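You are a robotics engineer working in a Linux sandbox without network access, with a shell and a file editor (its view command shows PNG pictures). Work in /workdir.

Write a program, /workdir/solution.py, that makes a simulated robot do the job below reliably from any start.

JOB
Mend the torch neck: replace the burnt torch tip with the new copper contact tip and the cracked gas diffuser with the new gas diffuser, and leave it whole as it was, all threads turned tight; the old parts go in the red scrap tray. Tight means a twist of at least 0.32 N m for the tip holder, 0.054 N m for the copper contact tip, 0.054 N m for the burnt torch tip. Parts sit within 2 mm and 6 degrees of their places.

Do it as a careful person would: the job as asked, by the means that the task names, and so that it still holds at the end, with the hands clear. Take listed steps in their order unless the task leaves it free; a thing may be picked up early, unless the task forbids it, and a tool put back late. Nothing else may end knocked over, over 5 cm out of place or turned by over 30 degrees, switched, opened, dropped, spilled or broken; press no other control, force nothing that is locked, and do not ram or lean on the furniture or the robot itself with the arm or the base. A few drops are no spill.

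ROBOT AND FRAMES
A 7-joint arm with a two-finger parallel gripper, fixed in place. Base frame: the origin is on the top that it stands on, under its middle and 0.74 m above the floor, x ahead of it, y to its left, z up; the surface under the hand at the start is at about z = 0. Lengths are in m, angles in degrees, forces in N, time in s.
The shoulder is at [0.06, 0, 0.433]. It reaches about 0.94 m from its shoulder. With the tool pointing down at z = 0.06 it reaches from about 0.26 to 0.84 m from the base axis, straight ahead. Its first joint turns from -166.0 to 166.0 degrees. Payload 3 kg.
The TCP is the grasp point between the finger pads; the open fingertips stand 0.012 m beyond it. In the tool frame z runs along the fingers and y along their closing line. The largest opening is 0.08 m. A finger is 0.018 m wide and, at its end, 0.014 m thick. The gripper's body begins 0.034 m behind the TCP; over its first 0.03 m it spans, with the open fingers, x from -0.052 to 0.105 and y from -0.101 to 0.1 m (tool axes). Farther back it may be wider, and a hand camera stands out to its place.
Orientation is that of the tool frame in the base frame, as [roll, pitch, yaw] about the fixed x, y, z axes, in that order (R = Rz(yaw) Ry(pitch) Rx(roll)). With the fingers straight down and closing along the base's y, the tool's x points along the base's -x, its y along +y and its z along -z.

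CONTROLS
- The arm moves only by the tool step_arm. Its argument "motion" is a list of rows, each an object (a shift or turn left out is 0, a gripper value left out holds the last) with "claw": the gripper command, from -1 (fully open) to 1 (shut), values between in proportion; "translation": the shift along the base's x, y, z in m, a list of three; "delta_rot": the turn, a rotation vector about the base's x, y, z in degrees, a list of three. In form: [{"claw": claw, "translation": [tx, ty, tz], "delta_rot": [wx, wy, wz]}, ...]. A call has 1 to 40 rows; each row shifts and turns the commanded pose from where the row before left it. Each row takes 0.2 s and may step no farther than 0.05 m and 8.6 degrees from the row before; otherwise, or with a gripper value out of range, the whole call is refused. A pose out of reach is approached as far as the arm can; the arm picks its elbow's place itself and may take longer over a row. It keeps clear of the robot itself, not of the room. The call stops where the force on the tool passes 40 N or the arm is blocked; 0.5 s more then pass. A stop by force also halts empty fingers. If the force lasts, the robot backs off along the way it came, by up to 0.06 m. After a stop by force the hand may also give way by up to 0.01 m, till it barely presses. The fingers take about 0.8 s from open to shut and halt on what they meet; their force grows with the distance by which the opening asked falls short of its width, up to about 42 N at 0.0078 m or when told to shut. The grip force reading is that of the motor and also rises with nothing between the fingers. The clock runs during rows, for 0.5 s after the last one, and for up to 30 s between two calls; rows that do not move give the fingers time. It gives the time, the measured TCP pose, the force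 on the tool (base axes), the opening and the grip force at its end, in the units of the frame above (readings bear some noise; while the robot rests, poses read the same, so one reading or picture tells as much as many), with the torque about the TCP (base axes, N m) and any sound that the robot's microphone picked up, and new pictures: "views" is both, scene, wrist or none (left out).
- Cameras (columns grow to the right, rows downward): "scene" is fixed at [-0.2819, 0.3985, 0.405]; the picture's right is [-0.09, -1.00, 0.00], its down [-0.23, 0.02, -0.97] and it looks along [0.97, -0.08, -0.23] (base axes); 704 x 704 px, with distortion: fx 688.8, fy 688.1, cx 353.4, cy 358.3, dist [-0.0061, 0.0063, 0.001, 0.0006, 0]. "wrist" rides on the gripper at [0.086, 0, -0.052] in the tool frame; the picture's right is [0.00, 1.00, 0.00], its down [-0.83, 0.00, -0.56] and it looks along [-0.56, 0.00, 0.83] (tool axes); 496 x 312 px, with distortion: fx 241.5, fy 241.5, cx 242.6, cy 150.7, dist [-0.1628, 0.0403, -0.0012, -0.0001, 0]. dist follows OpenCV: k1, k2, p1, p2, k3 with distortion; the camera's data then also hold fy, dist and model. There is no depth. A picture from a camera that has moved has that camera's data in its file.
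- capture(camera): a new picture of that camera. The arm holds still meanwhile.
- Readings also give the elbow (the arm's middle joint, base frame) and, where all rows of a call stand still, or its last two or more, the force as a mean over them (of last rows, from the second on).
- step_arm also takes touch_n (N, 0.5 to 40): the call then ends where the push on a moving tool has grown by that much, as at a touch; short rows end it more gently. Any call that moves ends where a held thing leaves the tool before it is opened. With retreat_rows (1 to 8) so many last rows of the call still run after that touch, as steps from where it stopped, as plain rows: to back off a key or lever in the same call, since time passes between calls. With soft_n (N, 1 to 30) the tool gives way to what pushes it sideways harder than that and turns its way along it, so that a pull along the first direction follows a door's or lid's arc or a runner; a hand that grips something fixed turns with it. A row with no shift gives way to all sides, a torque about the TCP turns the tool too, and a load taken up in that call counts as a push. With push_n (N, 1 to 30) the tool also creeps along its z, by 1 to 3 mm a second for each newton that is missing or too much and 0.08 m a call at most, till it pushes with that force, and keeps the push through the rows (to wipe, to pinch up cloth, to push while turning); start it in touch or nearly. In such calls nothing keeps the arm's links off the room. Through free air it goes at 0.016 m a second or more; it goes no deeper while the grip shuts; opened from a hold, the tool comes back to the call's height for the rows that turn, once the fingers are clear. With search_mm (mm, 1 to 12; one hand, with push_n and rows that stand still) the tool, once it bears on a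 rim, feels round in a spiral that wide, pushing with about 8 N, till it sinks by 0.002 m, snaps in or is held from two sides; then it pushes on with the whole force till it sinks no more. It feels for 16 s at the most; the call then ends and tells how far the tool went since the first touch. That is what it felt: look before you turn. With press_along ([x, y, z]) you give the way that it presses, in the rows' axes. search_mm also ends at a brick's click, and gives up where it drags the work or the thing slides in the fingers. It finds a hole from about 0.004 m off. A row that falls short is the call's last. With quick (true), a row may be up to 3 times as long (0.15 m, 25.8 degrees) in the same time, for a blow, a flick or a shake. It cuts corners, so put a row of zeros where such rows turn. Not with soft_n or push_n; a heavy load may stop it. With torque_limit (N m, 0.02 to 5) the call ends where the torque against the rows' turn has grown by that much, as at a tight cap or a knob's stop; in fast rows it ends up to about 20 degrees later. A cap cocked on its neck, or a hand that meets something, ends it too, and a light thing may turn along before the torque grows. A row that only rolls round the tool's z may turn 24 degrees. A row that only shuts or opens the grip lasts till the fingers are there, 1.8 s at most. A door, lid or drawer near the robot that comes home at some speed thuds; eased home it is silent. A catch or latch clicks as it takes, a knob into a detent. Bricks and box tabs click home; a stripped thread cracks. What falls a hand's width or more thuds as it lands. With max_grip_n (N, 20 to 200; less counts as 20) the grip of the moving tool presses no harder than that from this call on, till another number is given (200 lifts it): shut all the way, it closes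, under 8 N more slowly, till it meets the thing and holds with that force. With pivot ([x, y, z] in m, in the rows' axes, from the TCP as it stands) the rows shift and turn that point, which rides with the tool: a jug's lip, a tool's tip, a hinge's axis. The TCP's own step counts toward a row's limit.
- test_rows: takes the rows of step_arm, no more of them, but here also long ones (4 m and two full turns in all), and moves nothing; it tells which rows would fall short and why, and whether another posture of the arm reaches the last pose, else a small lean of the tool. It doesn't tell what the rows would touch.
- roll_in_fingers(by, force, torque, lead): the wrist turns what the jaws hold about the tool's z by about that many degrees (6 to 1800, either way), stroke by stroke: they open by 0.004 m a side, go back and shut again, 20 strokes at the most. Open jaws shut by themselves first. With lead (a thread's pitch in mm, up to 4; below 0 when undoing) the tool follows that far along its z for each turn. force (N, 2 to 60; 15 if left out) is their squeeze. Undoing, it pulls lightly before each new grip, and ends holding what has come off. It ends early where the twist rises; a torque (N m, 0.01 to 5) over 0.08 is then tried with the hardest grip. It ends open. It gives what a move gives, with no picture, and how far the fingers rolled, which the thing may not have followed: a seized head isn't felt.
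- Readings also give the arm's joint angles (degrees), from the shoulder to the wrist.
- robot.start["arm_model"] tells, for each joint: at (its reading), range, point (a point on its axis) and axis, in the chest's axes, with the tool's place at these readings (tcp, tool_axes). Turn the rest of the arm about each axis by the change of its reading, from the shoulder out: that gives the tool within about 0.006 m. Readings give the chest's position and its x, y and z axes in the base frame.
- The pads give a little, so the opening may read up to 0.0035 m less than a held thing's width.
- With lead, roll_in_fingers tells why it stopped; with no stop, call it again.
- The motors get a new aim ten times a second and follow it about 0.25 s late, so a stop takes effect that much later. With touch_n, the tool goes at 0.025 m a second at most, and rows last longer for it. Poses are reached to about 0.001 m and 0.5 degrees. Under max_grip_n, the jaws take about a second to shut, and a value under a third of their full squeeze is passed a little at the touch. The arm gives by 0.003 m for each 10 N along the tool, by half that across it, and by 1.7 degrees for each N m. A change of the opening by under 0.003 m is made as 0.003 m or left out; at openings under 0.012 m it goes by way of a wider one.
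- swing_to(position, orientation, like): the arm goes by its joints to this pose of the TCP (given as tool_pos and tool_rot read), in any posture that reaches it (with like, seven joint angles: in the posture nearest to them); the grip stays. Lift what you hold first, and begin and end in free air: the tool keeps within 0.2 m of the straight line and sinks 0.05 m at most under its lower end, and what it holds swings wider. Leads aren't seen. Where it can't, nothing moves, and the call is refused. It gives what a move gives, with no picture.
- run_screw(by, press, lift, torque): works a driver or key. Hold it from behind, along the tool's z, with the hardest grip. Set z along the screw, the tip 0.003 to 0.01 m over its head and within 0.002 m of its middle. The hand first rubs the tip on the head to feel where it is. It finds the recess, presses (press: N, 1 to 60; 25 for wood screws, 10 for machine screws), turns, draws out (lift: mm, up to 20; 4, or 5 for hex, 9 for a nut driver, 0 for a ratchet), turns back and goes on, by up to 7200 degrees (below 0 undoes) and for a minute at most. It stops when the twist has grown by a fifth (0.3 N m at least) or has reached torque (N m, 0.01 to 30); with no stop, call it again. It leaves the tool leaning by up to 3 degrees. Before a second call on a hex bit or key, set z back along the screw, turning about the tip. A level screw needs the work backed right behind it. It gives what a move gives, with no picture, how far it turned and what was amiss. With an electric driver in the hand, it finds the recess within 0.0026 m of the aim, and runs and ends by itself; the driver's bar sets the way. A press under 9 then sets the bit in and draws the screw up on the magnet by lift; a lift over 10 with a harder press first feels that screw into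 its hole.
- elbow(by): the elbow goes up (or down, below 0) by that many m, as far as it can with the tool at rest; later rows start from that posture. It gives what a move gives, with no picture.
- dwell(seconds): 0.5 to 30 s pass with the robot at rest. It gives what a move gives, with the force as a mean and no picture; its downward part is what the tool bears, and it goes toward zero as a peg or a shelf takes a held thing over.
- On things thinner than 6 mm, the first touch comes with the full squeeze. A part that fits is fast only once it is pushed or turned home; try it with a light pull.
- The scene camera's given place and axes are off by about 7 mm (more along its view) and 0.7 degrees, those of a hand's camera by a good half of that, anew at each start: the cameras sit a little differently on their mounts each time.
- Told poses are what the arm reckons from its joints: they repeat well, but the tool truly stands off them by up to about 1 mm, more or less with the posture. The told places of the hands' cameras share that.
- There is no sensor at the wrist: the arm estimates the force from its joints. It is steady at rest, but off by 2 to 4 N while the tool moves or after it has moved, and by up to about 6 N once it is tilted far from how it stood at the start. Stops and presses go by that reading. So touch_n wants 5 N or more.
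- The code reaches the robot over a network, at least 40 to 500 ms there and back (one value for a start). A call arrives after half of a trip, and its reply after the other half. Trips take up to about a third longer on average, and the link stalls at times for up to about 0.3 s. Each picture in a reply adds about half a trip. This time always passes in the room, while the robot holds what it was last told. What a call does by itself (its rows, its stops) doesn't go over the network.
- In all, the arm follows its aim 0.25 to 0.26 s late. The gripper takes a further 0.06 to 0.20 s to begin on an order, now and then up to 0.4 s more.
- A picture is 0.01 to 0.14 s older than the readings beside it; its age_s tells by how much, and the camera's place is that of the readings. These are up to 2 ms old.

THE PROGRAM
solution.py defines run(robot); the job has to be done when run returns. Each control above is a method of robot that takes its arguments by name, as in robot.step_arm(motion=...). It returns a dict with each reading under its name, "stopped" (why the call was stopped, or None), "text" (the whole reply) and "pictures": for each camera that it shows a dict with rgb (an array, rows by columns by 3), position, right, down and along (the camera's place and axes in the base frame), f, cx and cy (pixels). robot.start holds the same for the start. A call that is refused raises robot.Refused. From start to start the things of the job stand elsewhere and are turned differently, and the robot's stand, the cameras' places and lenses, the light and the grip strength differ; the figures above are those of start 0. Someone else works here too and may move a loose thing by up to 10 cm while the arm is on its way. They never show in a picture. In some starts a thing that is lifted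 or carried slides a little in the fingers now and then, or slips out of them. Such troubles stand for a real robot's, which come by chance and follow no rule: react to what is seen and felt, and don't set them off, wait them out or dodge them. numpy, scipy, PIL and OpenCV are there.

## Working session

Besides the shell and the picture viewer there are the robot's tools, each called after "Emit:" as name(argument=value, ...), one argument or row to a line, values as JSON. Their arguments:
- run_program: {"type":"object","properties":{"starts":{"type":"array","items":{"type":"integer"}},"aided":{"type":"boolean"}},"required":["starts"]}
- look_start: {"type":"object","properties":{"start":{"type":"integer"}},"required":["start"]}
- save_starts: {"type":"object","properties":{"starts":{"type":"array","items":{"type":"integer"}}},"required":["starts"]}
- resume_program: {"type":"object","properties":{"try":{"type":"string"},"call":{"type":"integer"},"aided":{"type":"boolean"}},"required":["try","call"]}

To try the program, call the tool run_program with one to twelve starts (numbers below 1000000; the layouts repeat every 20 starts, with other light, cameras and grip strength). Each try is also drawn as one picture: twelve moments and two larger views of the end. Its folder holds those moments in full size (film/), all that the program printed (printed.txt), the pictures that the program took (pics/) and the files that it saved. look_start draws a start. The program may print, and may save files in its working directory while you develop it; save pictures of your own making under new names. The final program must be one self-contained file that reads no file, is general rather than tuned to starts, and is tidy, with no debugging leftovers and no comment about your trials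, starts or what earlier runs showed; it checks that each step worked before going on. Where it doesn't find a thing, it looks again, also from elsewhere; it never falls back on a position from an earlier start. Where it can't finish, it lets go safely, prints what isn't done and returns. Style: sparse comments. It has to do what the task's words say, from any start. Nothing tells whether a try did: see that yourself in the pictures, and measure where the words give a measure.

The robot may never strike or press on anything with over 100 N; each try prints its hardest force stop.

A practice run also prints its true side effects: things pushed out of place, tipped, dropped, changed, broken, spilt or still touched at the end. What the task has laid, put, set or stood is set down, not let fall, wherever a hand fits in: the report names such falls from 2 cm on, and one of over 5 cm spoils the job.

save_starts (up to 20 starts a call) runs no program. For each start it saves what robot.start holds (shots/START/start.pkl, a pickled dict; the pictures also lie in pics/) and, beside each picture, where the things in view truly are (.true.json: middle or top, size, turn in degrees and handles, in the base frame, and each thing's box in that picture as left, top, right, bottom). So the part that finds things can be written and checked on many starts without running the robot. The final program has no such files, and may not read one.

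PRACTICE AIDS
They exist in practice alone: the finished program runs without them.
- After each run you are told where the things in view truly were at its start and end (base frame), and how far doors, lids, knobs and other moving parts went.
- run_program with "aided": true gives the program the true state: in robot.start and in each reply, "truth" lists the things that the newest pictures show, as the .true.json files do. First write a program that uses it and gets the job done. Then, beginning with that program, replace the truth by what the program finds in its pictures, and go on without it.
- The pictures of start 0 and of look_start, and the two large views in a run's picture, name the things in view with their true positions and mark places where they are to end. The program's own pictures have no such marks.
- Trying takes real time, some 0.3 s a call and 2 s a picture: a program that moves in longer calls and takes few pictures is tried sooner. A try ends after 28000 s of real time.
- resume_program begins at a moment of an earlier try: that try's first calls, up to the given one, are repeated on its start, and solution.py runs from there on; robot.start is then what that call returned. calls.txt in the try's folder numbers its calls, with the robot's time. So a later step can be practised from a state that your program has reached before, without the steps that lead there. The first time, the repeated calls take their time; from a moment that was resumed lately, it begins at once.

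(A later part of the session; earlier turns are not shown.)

```bash
cd /workdir && wc -l src/*.py && cat mk.sh && cat src/g_job.py
```

```text
   254 src/a_geom.py
   252 src/b_arm.py
   266 src/c_see.py
   168 src/d_hand.py
    60 src/dbg.py
    79 src/e_find.py
    44 src/exp1.py
    28 src/exp2.py
   375 src/f_eyes.py
   437 src/g_job.py
    18 src/inj.py
    17 src/inj2.py
     6 src/res.py
     4 src/stop.py
  2008 total
#!/bin/sh
cd /workdir
if [ $# -eq 0 ]; then cat src/a_geom.py src/b_arm.py src/c_see.py src/d_hand.py src/e_find.py src/f_eyes.py src/g_job.py | grep -vE '^\s*log\(' > solution.py
else cat src/a_geom.py src/b_arm.py src/c_see.py src/d_hand.py src/e_find.py src/f_eyes.py src/g_job.py "$@" > solution.py; fi
python -m py_compile solution.py; rm -rf __pycache__


# ---------------------------------------------------------------- handling

HOLDER_TOP, TIP_TOP, TIP_IN_MOUTH = 0.108, 0.138, 0.124
PITCH = 1.25
SPINS = np.arange(0, 360, 10)
LEANS = (0, 10, -10, 20, -20, 30)
TRIES = 5


class Job:
    def __init__(self, robot):
        self.robot, self.arm = robot, Arm(robot)
        self.nozzle = Part("nozzle", "copper", NOZZLE_SHAPE, 0.101, 0.013, NOZZLE_BORE)
        self.old_tip = Part("burnt tip", "brown", TIP_SHAPE, 0.119, 0.007)
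        self.new_tip = Part("new tip", "copper", TIP_SHAPE, 0.119, 0.007)
        self.old_diffuser = Part("cracked diffuser", "brown", DIFFUSER_SHAPE, 0.0965, 0.004)
        self.new_diffuser = Part("new diffuser", "white", DIFFUSER_SHAPE, 0.0965, 0.004, (0.007, 0.0105))
        self.holder = Part("tip holder", "brass", [[(-0.0045, 0.0085), (0.0045, 0.0085)]], 0.0825, 0.009)
        self.parts = [self.nozzle, self.old_tip, self.old_diffuser, self.new_diffuser, self.new_tip]
        self.eyes = Eyes(robot, self.arm, self.parts)
        self.grasp = None
        self.random = np.random.default_rng(0)

    def on_torch(self, height):
        return at_height(self.eyes.torch, height)

    def note(self, part, centre, axis=UP):
        part.centre, part.axis = centre, axis
        self.arm.solids[part.name] = [part.solid()]

    def at_torch(self, part):
        return part.centre is not None and norm((part.centre - self.eyes.torch)[:2]) < 0.012

    def lies_beside(self, other, part):
        return (other.name in self.arm.solids and not self.at_torch(other) and other.colour != "brown"
                and norm(other.centre - part.centre) < 0.035 + other.half + part.half)

    def hover(self, options):
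        """Brings the fingers over the first grasp that there is a way to."""
        def reach(grasp):
            if abs(self.arm.width - grasp.opening) > 0.002:
                self.arm.spread(grasp.opening)
            return self.arm.go(grasp.place + grasp.rise, grasp.axes, then=[grasp.place])

        return self.arm.first_reached(list(itertools.islice(options, 12)), reach)

    def descend(self, place, axes, slow=0.006, beyond=0.0, within=0.0005):
        """Comes straight down to place, the last of it by feel; gives the height left."""
        arm = self.arm
        arm.settle(at_height(place, arm.place[2]), axes, max(within, 0.0012))
        if arm.place[2] > place[2] + slow + 0.002 and arm.line(place + slow * UP, axes, 0.005, touch_n=10):
            return arm.place[2] - place[2]
        arm.settle(place + slow * UP, axes, within)
        arm.line(place - beyond * UP, axes, 0.001, touch_n=6)
        return arm.place[2] - place[2]

    def close_on(self, grasp):
        arm, part = self.arm, grasp.part
        if self.descend(grasp.place, grasp.axes) < 0.002:
            width = arm.shut(200)
            if -0.004 < width - 2 * part.radius < (0.003 if grasp.square else 0.07):
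                self.hold(grasp)
                return True
        self.let_go(grasp)
        return False

    def hold(self, grasp):
        self.arm.solids.pop(grasp.part.name, None)
        self.arm.load, self.grasp = grasp.balls(), grasp

    def let_go(self, grasp):
        self.arm.open_to(grasp.opening)
        self.arm.move(self.arm.place + grasp.rise)

    def release(self, grasp, centre=None):
        """Leaves the part where the hand has it, or upright at centre, and lifts the fingers clear."""
        arm = self.arm
        if centre is None:
            self.note(grasp.part, arm.place + arm.axes @ grasp.offset, arm.axes @ grasp.along)
        else:
            self.note(grasp.part, centre)
        self.let_go(Grasp(grasp.part, arm.place, arm.axes, grasp.opening))

    def choose(self, places, axes, costs=0.0, opening=None):
        """Of these poses, those that the arm takes with ease and where the fingers can open, the best first."""
        room, gaps = self.arm.ease(places, axes)
        if opening:
            fingers = fingers_at(places + 0.01 * UP, axes, opening)
            gaps = np.minimum(gaps, clearance(fingers, self.arm.obstacles(("bench",))))
        costs = (costs + 30 / np.maximum(room, 1) + 0.03 / np.maximum(gaps, 0.001)
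                 + norm(turn_between(self.arm.axes, axes)) / 150)
        return [(places[i], axes[i]) for i in np.argsort(costs) if room[i] > 5 and gaps[i] > 0.005]

    def carry(self, poses, above):
        pose = self.arm.go_first(poses[:15], above)
        if pose is None:
            raise Blocked("there was no clear way for the hand")
        return pose

    def put_down(self, grasp, place, axes):
        self.descend(place, axes, slow=0.012, beyond=0.01, within=0.002)
        self.release(grasp)

    def resting(self, grasp, spot, lean=0.0):
        """The tool poses that set the held part on a spot the way it stood or lay."""
        part, spot = grasp.part, spot + abs(lean) / 1800 * UP
        if part.upright:
            return grasp.poses(spot + part.half * UP, part.axis, SPINS, lean)
        return grasp.poses(spot + part.radius * UP, unit(part.axis * [1, 1, 0]), SPINS, lean)

    def set_aside(self, grasp):
        poses = []
        for lean, spot in itertools.product(LEANS, self.eyes.free_spots(grasp.part)[:40:4]):
            places, axes = self.resting(grasp, spot, lean)
            poses += self.choose(places, axes, np.abs(wrap(bearing(axes[:, :, 0]) - bearing(-spot))) / 30)[:3]
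            if len(poses) > 14:
                break
        self.put_down(grasp, *self.carry(poses, 0.035))

    def nudge(self, part):
        arm = self.arm
        arm.shut(200)
        for begin, end, axes in nudges(arm, part, self.random):
            if arm.go(begin + 0.02 * UP, axes, then=[begin, end]):
                if self.descend(begin, axes) < 0.003:
                    arm.line(end, axes, 0.003, touch_n=15)
                self.note(part, part.centre + at_height(arm.place - begin, 0) * 0.8, part.axis)
                arm.move(arm.place + 0.02 * UP - 0.003 * unit(end - begin))
                return
        raise Failed(f"the {part.name} lies where the hand cannot get at it")

    def take(self, part, suits=lambda grasp: True):
        """Picks a loose part up by a grasp that suits, first moving it to free bench if there is none."""
        before, missed = np.inf, []
        for _ in range(3 * TRIES):
            self.eyes.locate(part)
            confirmed, before = norm(part.centre - before) < 0.002, part.centre
            missed = missed if confirmed else []
            for other in self.parts:
                if other is not part and self.lies_beside(other, part):
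                    self.eyes.measure(other, other.centre)
            options = grasps(self.arm, part) if len(missed) < 3 else []
            options = [grasp for grasp in options if not any(map(grasp.like, missed))]
            good = self.hover(grasp for grasp in options[:300] if suits(grasp))
            grasp = good or self.hover(options)
            if grasp is None:
                self.nudge(part)
                continue
            shift = self.eyes.still_there(part)
            if norm(shift) > 0.004 and not confirmed:
                continue
            if norm(shift) < 0.002:
                grasp.place = grasp.place + 0.5 * shift
            if not self.close_on(grasp):
                missed.append(grasp)
                continue
            self.arm.move(self.arm.place + grasp.rise)
            if good:
                return grasp
            self.set_aside(grasp)
        raise Failed(f"the {part.name} could not be picked up")

    def grip_on_torch(self, part, across=UP):
        """Shuts the fingers on a part on the torch, square to across where they can; None if it is not there."""
        on_neck = [other.name for other in self.parts if self.at_torch(other)]
        options = [grasp for grasp in grasps(self.arm, part, ("neck", *on_neck)) if grasp.along[2] < -0.999]
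        grasp = self.hover(sorted(options, key=lambda grasp: abs(grasp.axes[:, 1] @ across) > 0.3))
        if grasp is None:
            raise Failed(f"the hand cannot get at the {part.name} on the torch")
        if self.close_on(grasp):
            return grasp
        self.arm.solids.pop(part.name, None)
        part.centre = None
        return None

    def roll(self, by, **options):
        self.arm.load = np.zeros((0, 4))
        return self.arm.read(self.robot.roll_in_fingers(by=by, **options), 1)["stopped"] or ""

    def unscrew(self, grasp):
        arm, part = self.arm, grasp.part
        for _ in range(TRIES):
            free = "come off" in self.roll(-900, force=40, lead=-PITCH)
            part.centre = arm.place - part.hold * UP
            grasp = Grasp(part, arm.place, arm.axes, grasp.opening)
            self.hold(grasp)
            arm.shut(200)
            if free:
                return grasp
        arm.load = np.zeros((0, 4))
        raise Failed(f"the {part.name} did not come off its thread")

    def tighten(self, torques, times, by, **options):
        """Turns the gripped part till it has taken one of the torques so many times running."""
        streak = 0
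        for torque in torques:
            streak = streak + 1 if "twist" in self.roll(by, torque=torque, **options) else 0
            if streak == times:
                return True
        return False

    def lift_off(self, grasp):
        arm, part = self.arm, grasp.part
        height = (TIP_TOP if part is self.nozzle else HOLDER_TOP) + part.half + 0.02
        arm.line(arm.place + 0.012 * UP, step=0.002)
        arm.move(at_height(arm.place, max(arm.place[2], height - (arm.axes @ grasp.offset)[2])), step=0.006)

    def take_off(self, part):
        """Takes a part off the torch; None if it is not there."""
        if not self.at_torch(part):
            return None
        grasp = self.grip_on_torch(part)
        if grasp:
            grasp = self.unscrew(grasp) if part.shape is TIP_SHAPE else grasp
            self.lift_off(grasp)
        return grasp

    def clear_hand(self):
        """Draws the hand up out of whatever it is at, and sets down what it holds."""
        arm = self.arm
        if not arm.holding and 0.003 < arm.width and arm.claw == 1:
            arm.open_to(arm.width + 0.008)
        arm.line(arm.place + 0.04 * UP, step=0.005, touch_n=15)
        if arm.holding:
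            if norm((arm.place - self.eyes.torch)[:2]) < 0.04:
                self.lift_off(self.grasp)
            self.set_aside(self.grasp)

    def persist(self, step, part):
        """Does a step with a part, beginning anew whenever the part slips or does not go on."""
        for attempt in range(TRIES):
            try:
                if attempt:
                    self.clear_hand()
                return step(part)
            except Dropped:
                print(f"The {part.name} slipped from the fingers.")
                log("DROPPED", part.name)
                part.centre = self.arm.place + self.arm.axes @ self.grasp.offset
                if self.at_torch(part):
                    self.note(part, self.on_torch(part.seat + 0.003))
                self.robot.dwell(seconds=8)
            except Again as why:
                log("AGAIN", why)
                print(f"Trying again: {why}.")
        raise Failed(f"it did not work with the {part.name} in {TRIES} tries")

    def scrap(self, part):
        grasp = self.take_off(part)
        if grasp is None and self.eyes.in_tray(part):
            return
        self.bring_to_tray(grasp or self.take(part))
        if not self.eyes.in_tray(part):
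            raise Again(f"the {part.name} does not show in the tray")

    def tray_poses(self, grasp):
        """Tool poses that set the held part down in the tray, away from its walls and from what lies in it."""
        tray = self.eyes.tray
        local = grid((-0.025, 0.025, 0, -0.045, 0.045), (-0.02, 0.02, 0, -0.03, 0.03), [0])
        spots = at_height(tray.centre, TRAY_FLOOR) + local @ tray.axes.T
        balls = np.column_stack([spots, np.full(len(spots), grasp.part.radius)])
        gaps = clearance(balls[:, None], self.arm.obstacles(("bench", "tray")))
        order = np.argsort(norm(np.abs(local) - [0.025, 0.02, 0]) - 2 * gaps)
        poses = []
        for lean, spot in itertools.product(LEANS, spots[order[gaps[order] > 0.012]]):
            poses += self.choose(*self.resting(grasp, spot, lean), opening=grasp.opening)[:2]
            if len(poses) > 14:
                break
        return poses

    def bring_to_tray(self, grasp):
        for attempt in range(TRIES):
            if attempt or self.eyes.tray is None:
                self.eyes.locate_tray()
            place, axes = self.carry(self.tray_poses(grasp), 0.045)
            if self.eyes.shows_tray(self.eyes.look()):
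                return self.put_down(grasp, place, axes)
        raise Failed("the scrap tray was not where it was seen")

    def mount(self, part, neck_top, rest, sure, entered):
        """Fetches a part and lowers it onto the torch. It is on if it stops less than sure above rest, or else if
        it is felt in and entered holds for the height left."""
        arm = self.arm
        grasp = self.take_off(part) or self.take(part, self.mountable)
        above = neck_top + part.half + 0.02 - rest
        place, axes = self.carry(self.choose(*grasp.poses(self.on_torch(rest), UP, SPINS)), above)
        left = self.descend(place, axes, slow=above - 0.004, beyond=0.004, within=0.0004)
        log("mount left", left)
        if arm.reply["stopped"]:
            if left < sure or "sank" in arm.press(8, 3, search_mm=4) and entered(arm.place[2] - place[2]):
                log("after search", arm.place[2] - place[2])
                return grasp
        self.lift_off(grasp)
        self.set_aside(grasp)
        raise Again(f"the {part.name} did not go onto the torch")

    def mountable(self, grasp):
        part = grasp.part
        return (grasp.square and part.end_known
                and len(self.choose(*grasp.poses(self.on_torch(part.seat + 0.005), UP, SPINS))) > 2)

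    def stands_at(self, height, push=0):
        """Touches the torch's top with shut fingers, after a push if one is given; whether it is at height."""
        arm = self.arm
        arm.shut(200)
        axes = np.array([tool_axes(yaw) for yaw in SPINS])
        place, axes = self.carry(self.choose(np.tile(self.on_torch(height + FINGER_END), (len(axes), 1)), axes), 0.03)
        left = self.descend(place, axes, slow=0.024, beyond=0.004, within=0.001)
        if push:
            arm.press(push, 12)
            arm.press(2, 4)
            left = arm.place[2] - place[2]
        arm.move(place + 0.03 * UP)
        log("felt", height, left)
        return -0.002 < left < 0.0022

    # The steps

    def prepare(self):
        self.eyes.survey()
        torch = self.eyes.torch
        self.arm.solids["neck"] = [post(torch, 0.011, 0.04, 0.078), post(torch, 0.0098, 0.078, 0.087),
                                   post(torch, 0.007, 0.087, HOLDER_TOP)]
        for part in (self.nozzle, self.old_tip, self.old_diffuser):
            self.note(part, self.on_torch(part.seat))
        for part in (self.new_tip, self.new_diffuser):
            guesses = self.eyes.spot(part, self.eyes.overviews)
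            if guesses:
                self.note(part, guesses[0])
            else:
                self.eyes.locate(part)

    def remove_nozzle(self, part):
        grasp = self.take_off(part)
        if grasp:
            self.set_aside(grasp)
        else:
            self.eyes.locate(part)

    def tighten_holder(self, part):
        part.centre = self.on_torch(part.seat)
        grasp = self.grip_on_torch(part)
        if grasp is None:
            raise Again("the tip holder was not gripped")
        tight = self.tighten((0.4, 0.38, 0.36, 0.34), 1, 240, force=40)
        self.let_go(grasp)
        if not tight:
            raise Failed("the tip holder did not take the twist of a tight thread")

    def fit_diffuser(self, part):
        grasp = self.mount(part, HOLDER_TOP, part.seat, 0.004, lambda left: left < 0.017)
        self.release(grasp, self.on_torch(part.seat))
        if not self.stands_at(HOLDER_TOP) and not self.stands_at(HOLDER_TOP, 10):
            raise Again("the new diffuser is not down on its seat")

    def fit_tip(self, part):
        standing = self.on_torch(TIP_IN_MOUTH)

        def in_mouth(left):
            return abs(left) < 0.002 or self.eyes.top_end_error(part, standing) < 0.003

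        self.release(self.mount(part, HOLDER_TOP, TIP_IN_MOUTH, -np.inf, in_mouth), standing)
        grasp = self.grip_on_torch(part)
        if grasp is None:
            raise Again("the new tip did not stay in the holder")
        tight = self.tighten((0.1, 0.1, 0.09, 0.09, 0.082, 0.082, 0.07, 0.07), 2, 900, force=15, lead=PITCH)
        self.release(grasp, self.on_torch(part.seat))
        if not (tight and self.stands_at(TIP_TOP)):
            self.set_aside(self.take_off(part) or self.take(part))
            raise Again("the new tip did not screw home")

    def fit_nozzle(self, part):
        grasp = self.mount(part, TIP_TOP, part.seat, 0.028, lambda left: left < 0.036)
        for force in (12, 22, 30):
            if "snap" in self.arm.press(force):
                break
        self.arm.press(20, 3)
        self.arm.press(2, 4)
        closing = self.arm.axes[:, 1]
        self.release(grasp, self.on_torch(part.seat))
        if not self.stands_at(NOZZLE_TOP) and not self.stands_at(NOZZLE_TOP, 30):
            raise Again("the nozzle is not home")

        # It can swing between the pads as it goes home; a grip across the first one stands it straight.
        grasp = self.grip_on_torch(part, closing)
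        if grasp:
            self.release(grasp, self.on_torch(part.seat))

    def steps(self):
        return [("take the nozzle off", self.remove_nozzle, self.nozzle),
                ("put the burnt tip in the scrap tray", self.scrap, self.old_tip),
                ("put the cracked diffuser in the scrap tray", self.scrap, self.old_diffuser),
                ("make sure that the tip holder is tight", self.tighten_holder, self.holder),
                ("put the new diffuser on", self.fit_diffuser, self.new_diffuser),
                ("screw the new tip in", self.fit_tip, self.new_tip),
                ("press the nozzle back on", self.fit_nozzle, self.nozzle)]

    def work(self, undone):
        """Does the steps in their order and strikes them from undone; one that the rest does not need may be left."""
        self.prepare()
        for words, step, part in self.steps():
            log("=====", step.__name__)
            try:
                self.persist(step, part)
                undone.remove(words)
            except Failed as why:
                if step == self.tighten_holder or step == self.scrap and not self.at_torch(part):
                    print(f"Going on, though {why}.")
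                    self.clear_hand()
                else:
                    raise

    def finish(self):
        """Leaves the hand empty and clear of the work."""
        arm = self.arm
            self.clear_hand()
        with contextlib.suppress(Again):
            if arm.holding:
                arm.line(at_height(arm.place, 0), step=0.004, touch_n=6)
                arm.open_to(arm.width + 0.01)
        with contextlib.suppress(Again):
            arm.line(at_height(arm.place, max(arm.place[2], 0.24)), step=0.02)


def run(robot):
    job = Job(robot)
    undone = [words for words, _, _ in job.steps()]
    try:
        job.work(undone)
    except Exception as why:
        log("STOP", __import__("traceback").format_exc())
        print(f"Stopping: {why}.")
    job.finish()
    print("Not done: " + "; ".join(undone) + "." if undone else "The torch neck is mended.")
```

```bash
cd /workdir && cat src/d_hand.py src/e_find.py
```

```text
# ---------------------------------------------------------------- parts and grasps

PLATE_TOP = 0.008
TIP_SHAPE = [[(-0.019, 0.0024), (-0.0175, 0.0035), (-0.011, 0.0035)],
             [(-0.0115, 0.0046), (-0.01, 0.0057), (0.0096, 0.0057), (0.0175, 0.003), (0.019, 0.0023)]]
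DIFFUSER_SHAPE = [[(-0.0095, 0.0105), (0.0095, 0.0105)]]
NOZZLE_SHAPE = [[(-0.039, 0.0135), (0.015, 0.0135), (0.039, 0.0103)]]


class Part:
    """A round part. Its shape is convex pieces of (height, radius), as it stands on the torch; seat is the
    height of its middle there, and hold how far above the middle it is gripped."""

    def __init__(self, name, colour, shape, seat, hold, bore=None):
        self.name, self.colour, self.shape, self.seat, self.hold, self.bore = name, colour, shape, seat, hold, bore
        self.half, self.radius = np.vstack(shape).max(0)
        self.centre, self.axis = None, UP
        self.symmetric = shape is DIFFUSER_SHAPE
        self.end_known = True

    @property
    def upright(self):
        return abs(self.axis[2]) > 0.9

    def solid(self):
        return Solid(self.centre, (self.radius, self.half), axes_along(self.axis))

    def pieces(self, centre, axis):
        ring = heading(np.arange(0, 360, 15))
        return [centre + np.vstack([radius * ring + height * UP for height, radius in piece]) @ axes_along(axis).T
                for piece in self.shape]

    def fit(self, seen, centre, axis, firm=False):
        """The centre and axis near these that match the rims seen, and the misfit; firm keeps height and slope."""
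        across = axes_along(axis)[:, :2]
        spread = (0.005, 0.005, 0, 0.15 * (abs(axis[2]) < 0.9), 0) if firm else (0.01, 0.01, 0.01, 0.5, 0.3)
        x, misfit = fit_outline(lambda x: self.pieces(x[:3], unit(axis + across @ x[3:])),
                                [*centre, 0, 0], spread, seen)
        return x[:3], unit(axis + across @ x[3:]), misfit

    def skin(self):
        """Points all over the part."""
        rings = [np.linspace(a, b, 1 + int(np.ceil((b[0] - a[0]) / 0.005)))
                 for piece in self.shape for a, b in zip(piece, piece[1:])]
        points = [radius * heading(np.arange(0, 360, 45)) + height * UP for height, radius in np.vstack(rings)]
        return self.centre + np.vstack(points) @ axes_along(self.axis).T

    def grasp_poses(self):
        """Tool poses that close on the part, and how much each is to be avoided."""
        if self.upright:
            yaw, pitch, rise = grid(range(0, 360, 15), (0, -10, 10, -20, 20, 30), (0, 0.002, 0.004, 0.006)).T
            axes = np.array([tool_axes(*angles) for angles in zip(yaw, pitch)])
            return self.centre + np.outer(self.hold + rise, UP), axes, np.abs(pitch) / 10 + 400 * rise
        pitches, depths = (0, -10, 10, -20, 20, -30, 30, 40), (0.002, 0.005, 0.008, 0.0095)
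        shifts = np.unique(max(self.half - 0.008, 0) * np.array([0, 0.3, -0.3, 0.65, -0.65, 1, -1]))
        slants = [angle for angle in range(0, 360, 10) if angle % 180]
        askew, pitch, roll, shift, depth = np.vstack([
            grid((0, 180), pitches, (0, -4, 4, -8, 8), shifts, depths),
            grid(slants, pitches, [0], shifts[abs(shifts) < 0.008][::2], depths[2:])]).T
        axes = np.array([tool_axes(*angles) for angles in zip(bearing(self.axis) + askew, pitch, roll)])
        spots = np.column_stack([-pitch / 7000, 0 * pitch, depth])
        cost = np.abs(pitch) / 20 + np.abs(roll) / 3 + (shift / 0.006) ** 2 + (depth / 0.007) ** 4
        cost += np.interp(np.abs(wrap(2 * askew)) / 2, (0, 10, 60, 90), (0, 1, 5, 2)) + 2 * (askew == 180)
        return self.centre + np.outer(shift, self.axis) - (axes @ spots[..., None])[..., 0], axes, cost


class Grasp:
    """A tool pose at a part, and so how the part lies in the hand."""

    def __init__(self, part, place, axes, opening):
        self.part, self.place, self.axes, self.opening = part, place, axes, opening
        self.offset, self.along = (part.centre - place) @ axes, part.axis @ axes
        self.square = abs(self.along[1]) < 0.1
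        self.rise = max(0.025, part.skin()[:, 2].max() + 0.026 - place[2]) * UP

    def like(self, other):
        return norm(self.place - other.place) < 0.012 and norm(turn_between(self.axes, other.axes)) < 25

    def balls(self):
        part = self.part
        points = self.offset + (part.skin() - part.centre) @ axes_along(part.axis) @ axes_along(self.along).T
        return np.column_stack([points, np.zeros(len(points))])

    def poses(self, centre, axis, spins, lean=0.0):
        """The tool poses that bring the part to centre and along axis, then spun and leant away from the base."""
        was = self.axes @ self.along
        side = np.cross(was, axis)
        side = unit(side) if norm(side) > 1e-6 else self.axes[:, 1]
        swing = turn(side * np.degrees(np.arccos(np.clip(was @ axis, -1, 1))))
        axes = turn(lean * unit(np.cross(centre, UP))) @ turn(np.outer(spins, UP)) @ swing @ self.axes
        return centre - axes @ self.offset, axes


def grasps(arm, part, within=()):
    """The clear grasps of a part, the best first; within names the things that it encloses."""
    places, axes, cost = part.grasp_poses()
    skin = part.skin()
    local = (skin - places[:, None]) @ axes
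    widths = 2 * np.maximum(np.where(np.abs(local[..., 0]) < 0.014, np.abs(local[..., 1]), 0).max(1), part.radius)
    others = arm.obstacles(ignore=(part.name, "bench", *within))
    shut = clearance(fingers_at(places, axes, 2 * part.radius), others, 0.004)
    openings, squeeze = np.zeros(len(places)), np.full(len(places), np.inf)
    for margin in (0.007, 0.004, 0.0025):
        fingers = fingers_at(places, axes, widths + 2 * margin)
        some = np.flatnonzero((fingers[..., 2].min(1) > min(0, skin[:, 2].min()) + 0.0008) & (shut > 0.0008)
                              & (widths + 2 * margin < 0.08) & (squeeze > 0.008 / margin))
        opened = [clearance(fingers[some] + [0, 0, rise, 0], others, 0.004) for rise in (0, 0.012)]
        gaps = np.min([shut[some], *opened], 0)
        price = np.where(gaps > 0.0008, 0.008 / margin + 500 * (0.004 - gaps), np.inf)
        better = some[price < squeeze[some]]
        openings[better], squeeze[better] = widths[better] + 2 * margin, price[price < squeeze[some]]
    some = np.flatnonzero(squeeze < np.inf)
    if not len(some):
        return []
    room, gaps = arm.ease(places[some], axes[some])
    cost = (cost[some] + squeeze[some] + 12 / np.maximum(room, 1) + 0.015 / np.maximum(gaps, 0.001)
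            + np.abs(wrap(bearing(axes[some, :, 0]) - bearing(arm.axes[:, 0]))) / 200)
    clear = (room > 3) & (gaps > 0.003)
    found = [Grasp(part, places[i], axes[i], openings[i]) for i in some[clear][np.argsort(cost[clear])]]
    return [one for one in found if fingers_pass(one.place + one.rise, one.place, one.axes, one.opening, others)]


def nudges(arm, part, random, length=0.05):
    """Strokes of the shut fingers (from, to, axes) that push a part toward open bench, the best first."""
    others = arm.obstacles(ignore=(part.name, "bench"))
    skin = part.skin()
    floor = PLATE_TOP if skin[:, 2].min() > 0.005 else 0.0
    ways = [way for way in heading(bearing(part.axis) + np.arange(0, 360, 22.5)) if all(
        clearance(np.column_stack([skin + share * length * way + 0.003 * UP, 0 * skin[:, 0]]), others) > -0.001
        for share in (0.3, 0.6, 1))]
    trial = np.array([tool_axes(yaw, pitch) for yaw, pitch in grid(range(0, 360, 30), (0, 25))])
    finger_ends = grid(np.linspace(-0.009, 0.009, 7), np.linspace(-0.014, 0.014, 9), (0, 0.004, 0.008, 0.012))

    def openness(way):
        room, gaps = arm.ease(np.tile(at_height(part.centre + length * way, 0.02), (len(trial), 1)), trial)
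        return np.clip(np.minimum(room / 500, gaps), -0.06, 0.02).mean()

    def strokes(way, values):
        axes, side = from_yaw_and_lean(values[:, :3]), np.cross(UP, way)
        ends = finger_ends @ np.swapaxes(axes, 1, 2)
        heights = floor + 0.0015 - ends[..., 2].min(1)
        above = ends[..., 2] + heights[:, None] - part.centre[2]
        lowest = np.take_along_axis(ends @ side, above.argmin(1)[:, None], 1)[:, 0]
        rear = skin[skin @ way < (skin @ way).min() + 0.012].mean(0)
        miss = np.hypot(ends @ side + (values[:, 3] - lowest)[:, None], above).min(1)
        front = np.where(above < part.radius + 0.002, ends @ way, -0.02).max(1)
        begins = (np.outer((skin @ way).min() - 0.003 - front, way) + np.outer(heights, UP)
                  + np.outer(rear @ side + values[:, 3] - lowest, side))
        margins = [0.012 - 4 * miss]
        for shift in (0.015 * UP, 0 * UP, 0.5 * length * way, length * way):
            room, gaps = arm.ease(begins + shift, axes)
            fingers = clearance(fingers_at(begins + shift, axes, 0), others)
            margins += [np.maximum(room, -99) / 1000, gaps, 3 * fingers + 0.001]
        return begins, axes, np.min(margins, 0)

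    for way in sorted(ways, key=openness, reverse=True)[:8]:
        values = random.uniform((0, -45, -45, -0.012), (360, 45, 45, 0.012), (500, 4))
        for shrink in (1, 0.6, 0.35, 0.2):
            values = values[np.argsort(-strokes(way, values)[2])[:15]]
            scatter = shrink * random.normal(0, (15, 7, 7, 0.003), (150, 4))
            values = np.vstack([values, np.repeat(values, 10, 0) + scatter])
        begins, axes, margins = strokes(way, values)
        clear = (i for i in np.argsort(-margins)[:60:3] if margins[i] > 0.003 and all(
            fingers_pass(begins[i], begins[i] + move, axes[i], 0, others) for move in (0.02 * UP, length * way)))
        for i in itertools.islice(clear, 3):
            yield begins[i], begins[i] + length * way, axes[i]


# ---------------------------------------------------------------- the fixed things

def torch_guesses(view):
    """Places on the bench where the picture shows a copper nozzle over a yellow block, the likeliest first."""
    places = grid(np.arange(-0.4, 0.9, 0.007), np.arange(-0.9, 0.9, 0.007), [0])
    places = places[(norm(places) > 0.3) & (norm(places) < 0.85)]
    around = heading(np.arange(0, 360, 60))

    def share(colour, radius, heights, where):
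        points = np.vstack([radius * around + z * UP for z in heights])
        image = view.colour(colour) & ~view.fingers()
        return np.concatenate([view.sample(image, where[i:i + 9000, None] + points, 0).mean(1)
                               for i in range(0, len(where), 9000)] or [[]])

    score = share("yellow", 0.018, (0.016, 0.032), places)
    places, score = places[score > 0.2], score[score > 0.2]
    score = score * (share("copper", 0.009, (0.08, 0.1, 0.12, 0.13), places)
                     - share("copper", 0.035, (0.09, 0.13), places) - share("yellow", 0.009, (0.09, 0.11), places))
    guesses = []
    for i in np.argsort(-score):
        if score[i] > 0.15 and all(norm(places[i] - other) > 0.08 for other in guesses):
            guesses.append(places[i])
    return guesses[:3]


def signed(view, mask):
    return view, np.where(view.fingers(), 0, 2.0 * mask - 1)


def find_stand(views, torch):
    maps = [signed(view, ~view.colour("bench") | (view.light < 0.6)) for view in views]
    inside = np.vstack([rectangle(0.06 - d, 0.04 - d, 0.006) for d in (0.002, 0.005)])
    outside = np.vstack([rectangle(0.06 + d, 0.04 + d, 0.004) for d in (0.002, 0.005)])
    pose, _ = match(maps, inside, outside, grid([torch[0]], [torch[1]], range(0, 180, 4)), np.array([0, 0, 4]))
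    axes = turn(pose[2] * UP)
    return [Solid(at_height(torch, 0.004), (0.06, 0.04, 0.004), axes),
            Solid(at_height(torch, 0.02), (0.028, 0.019, 0.02), axes)]


def find_box(views, colour, half, torch):
    """A plainly coloured box of these half sizes near the torch, or None."""
    maps = [signed(view, view.colour(colour)) for view in views]
    inside = np.vstack([rectangle(half[0] - d, half[1] - d, half[2]) for d in (0.001, 0.004, 0.01)])
    outside = np.vstack([rectangle(half[0] + d, half[1] + d, half[2]) for d in (0.003, 0.006, 0.012)])
    places = torch * [1, 1, 0] + grid(*[np.arange(-0.36, 0.37, 0.012)] * 2, [0])
    coloured = sum(view.sample(image, places[None] + half[2] * UP, 0)[0] > 0 for view, image in maps) > 0
    if not coloured.any():
        return None
    poses = (places[coloured][:, None] + grid([0], [0], range(0, 180, 15))).reshape(-1, 3)
    pose, score = match(maps, inside, outside, poses, np.array([0.012, 0.012, 15]))
    return Solid(at_height(pose, half[2]), half, turn(pose[2] * UP)) if score * len(maps) > 0.9 else None


def find_leaflet(views, torch):
    """The leaning leaflet as its printed board with the props, and as its blank foot; None if it does not show."""
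    lean = turn([-28, 0, 0])

    def face(grown):
        return (rectangle(0.21 + grown, 0.15 + grown, 0, 5)[:, [0, 2, 1]] + 0.15 * UP) @ lean.T

    maps = [signed(view, cv2.medianBlur(view.colour("paper").astype(np.uint8), 3)) for view in views]
    poses = torch * [1, 1, 0] + grid(*[np.arange(-0.52, 0.53, 0.04)] * 2, range(0, 360, 12))
    poses = poses[((poses - torch)[:, :2] * heading(poses[:, 2] + 90)[:, :2]).sum(1) > 0]
    pose, score = match(maps, np.vstack([face(-0.005), face(-0.012), face(-0.04)]),
                        np.vstack([face(0.005), face(0.012), face(0.04)]), poses, np.array([0.04, 0.04, 12]), 5)
    if score < 0.15:
        return None
    level = turn(pose[2] * UP)

    def box(middle, half, axes):
        return Solid(at_height(pose, 0) + axes @ middle, half, axes)

    return {"leaflet": [box((0, 0.004, 0.17), (0.215, 0.009, 0.135), level @ lean),
                        box((0, 0.06, 0.17), (0.15, 0.055, 0.135), level @ lean),
                        box((0, 0.15, 0.1), (0.15, 0.05, 0.1), level)],
            "leaflet foot": [box((0, 0.004, 0.018), (0.212, 0.004, 0.018), level @ lean),
                             box((0, 0.1, 0), (0.212, 0.097, 0.002), level)]}
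```

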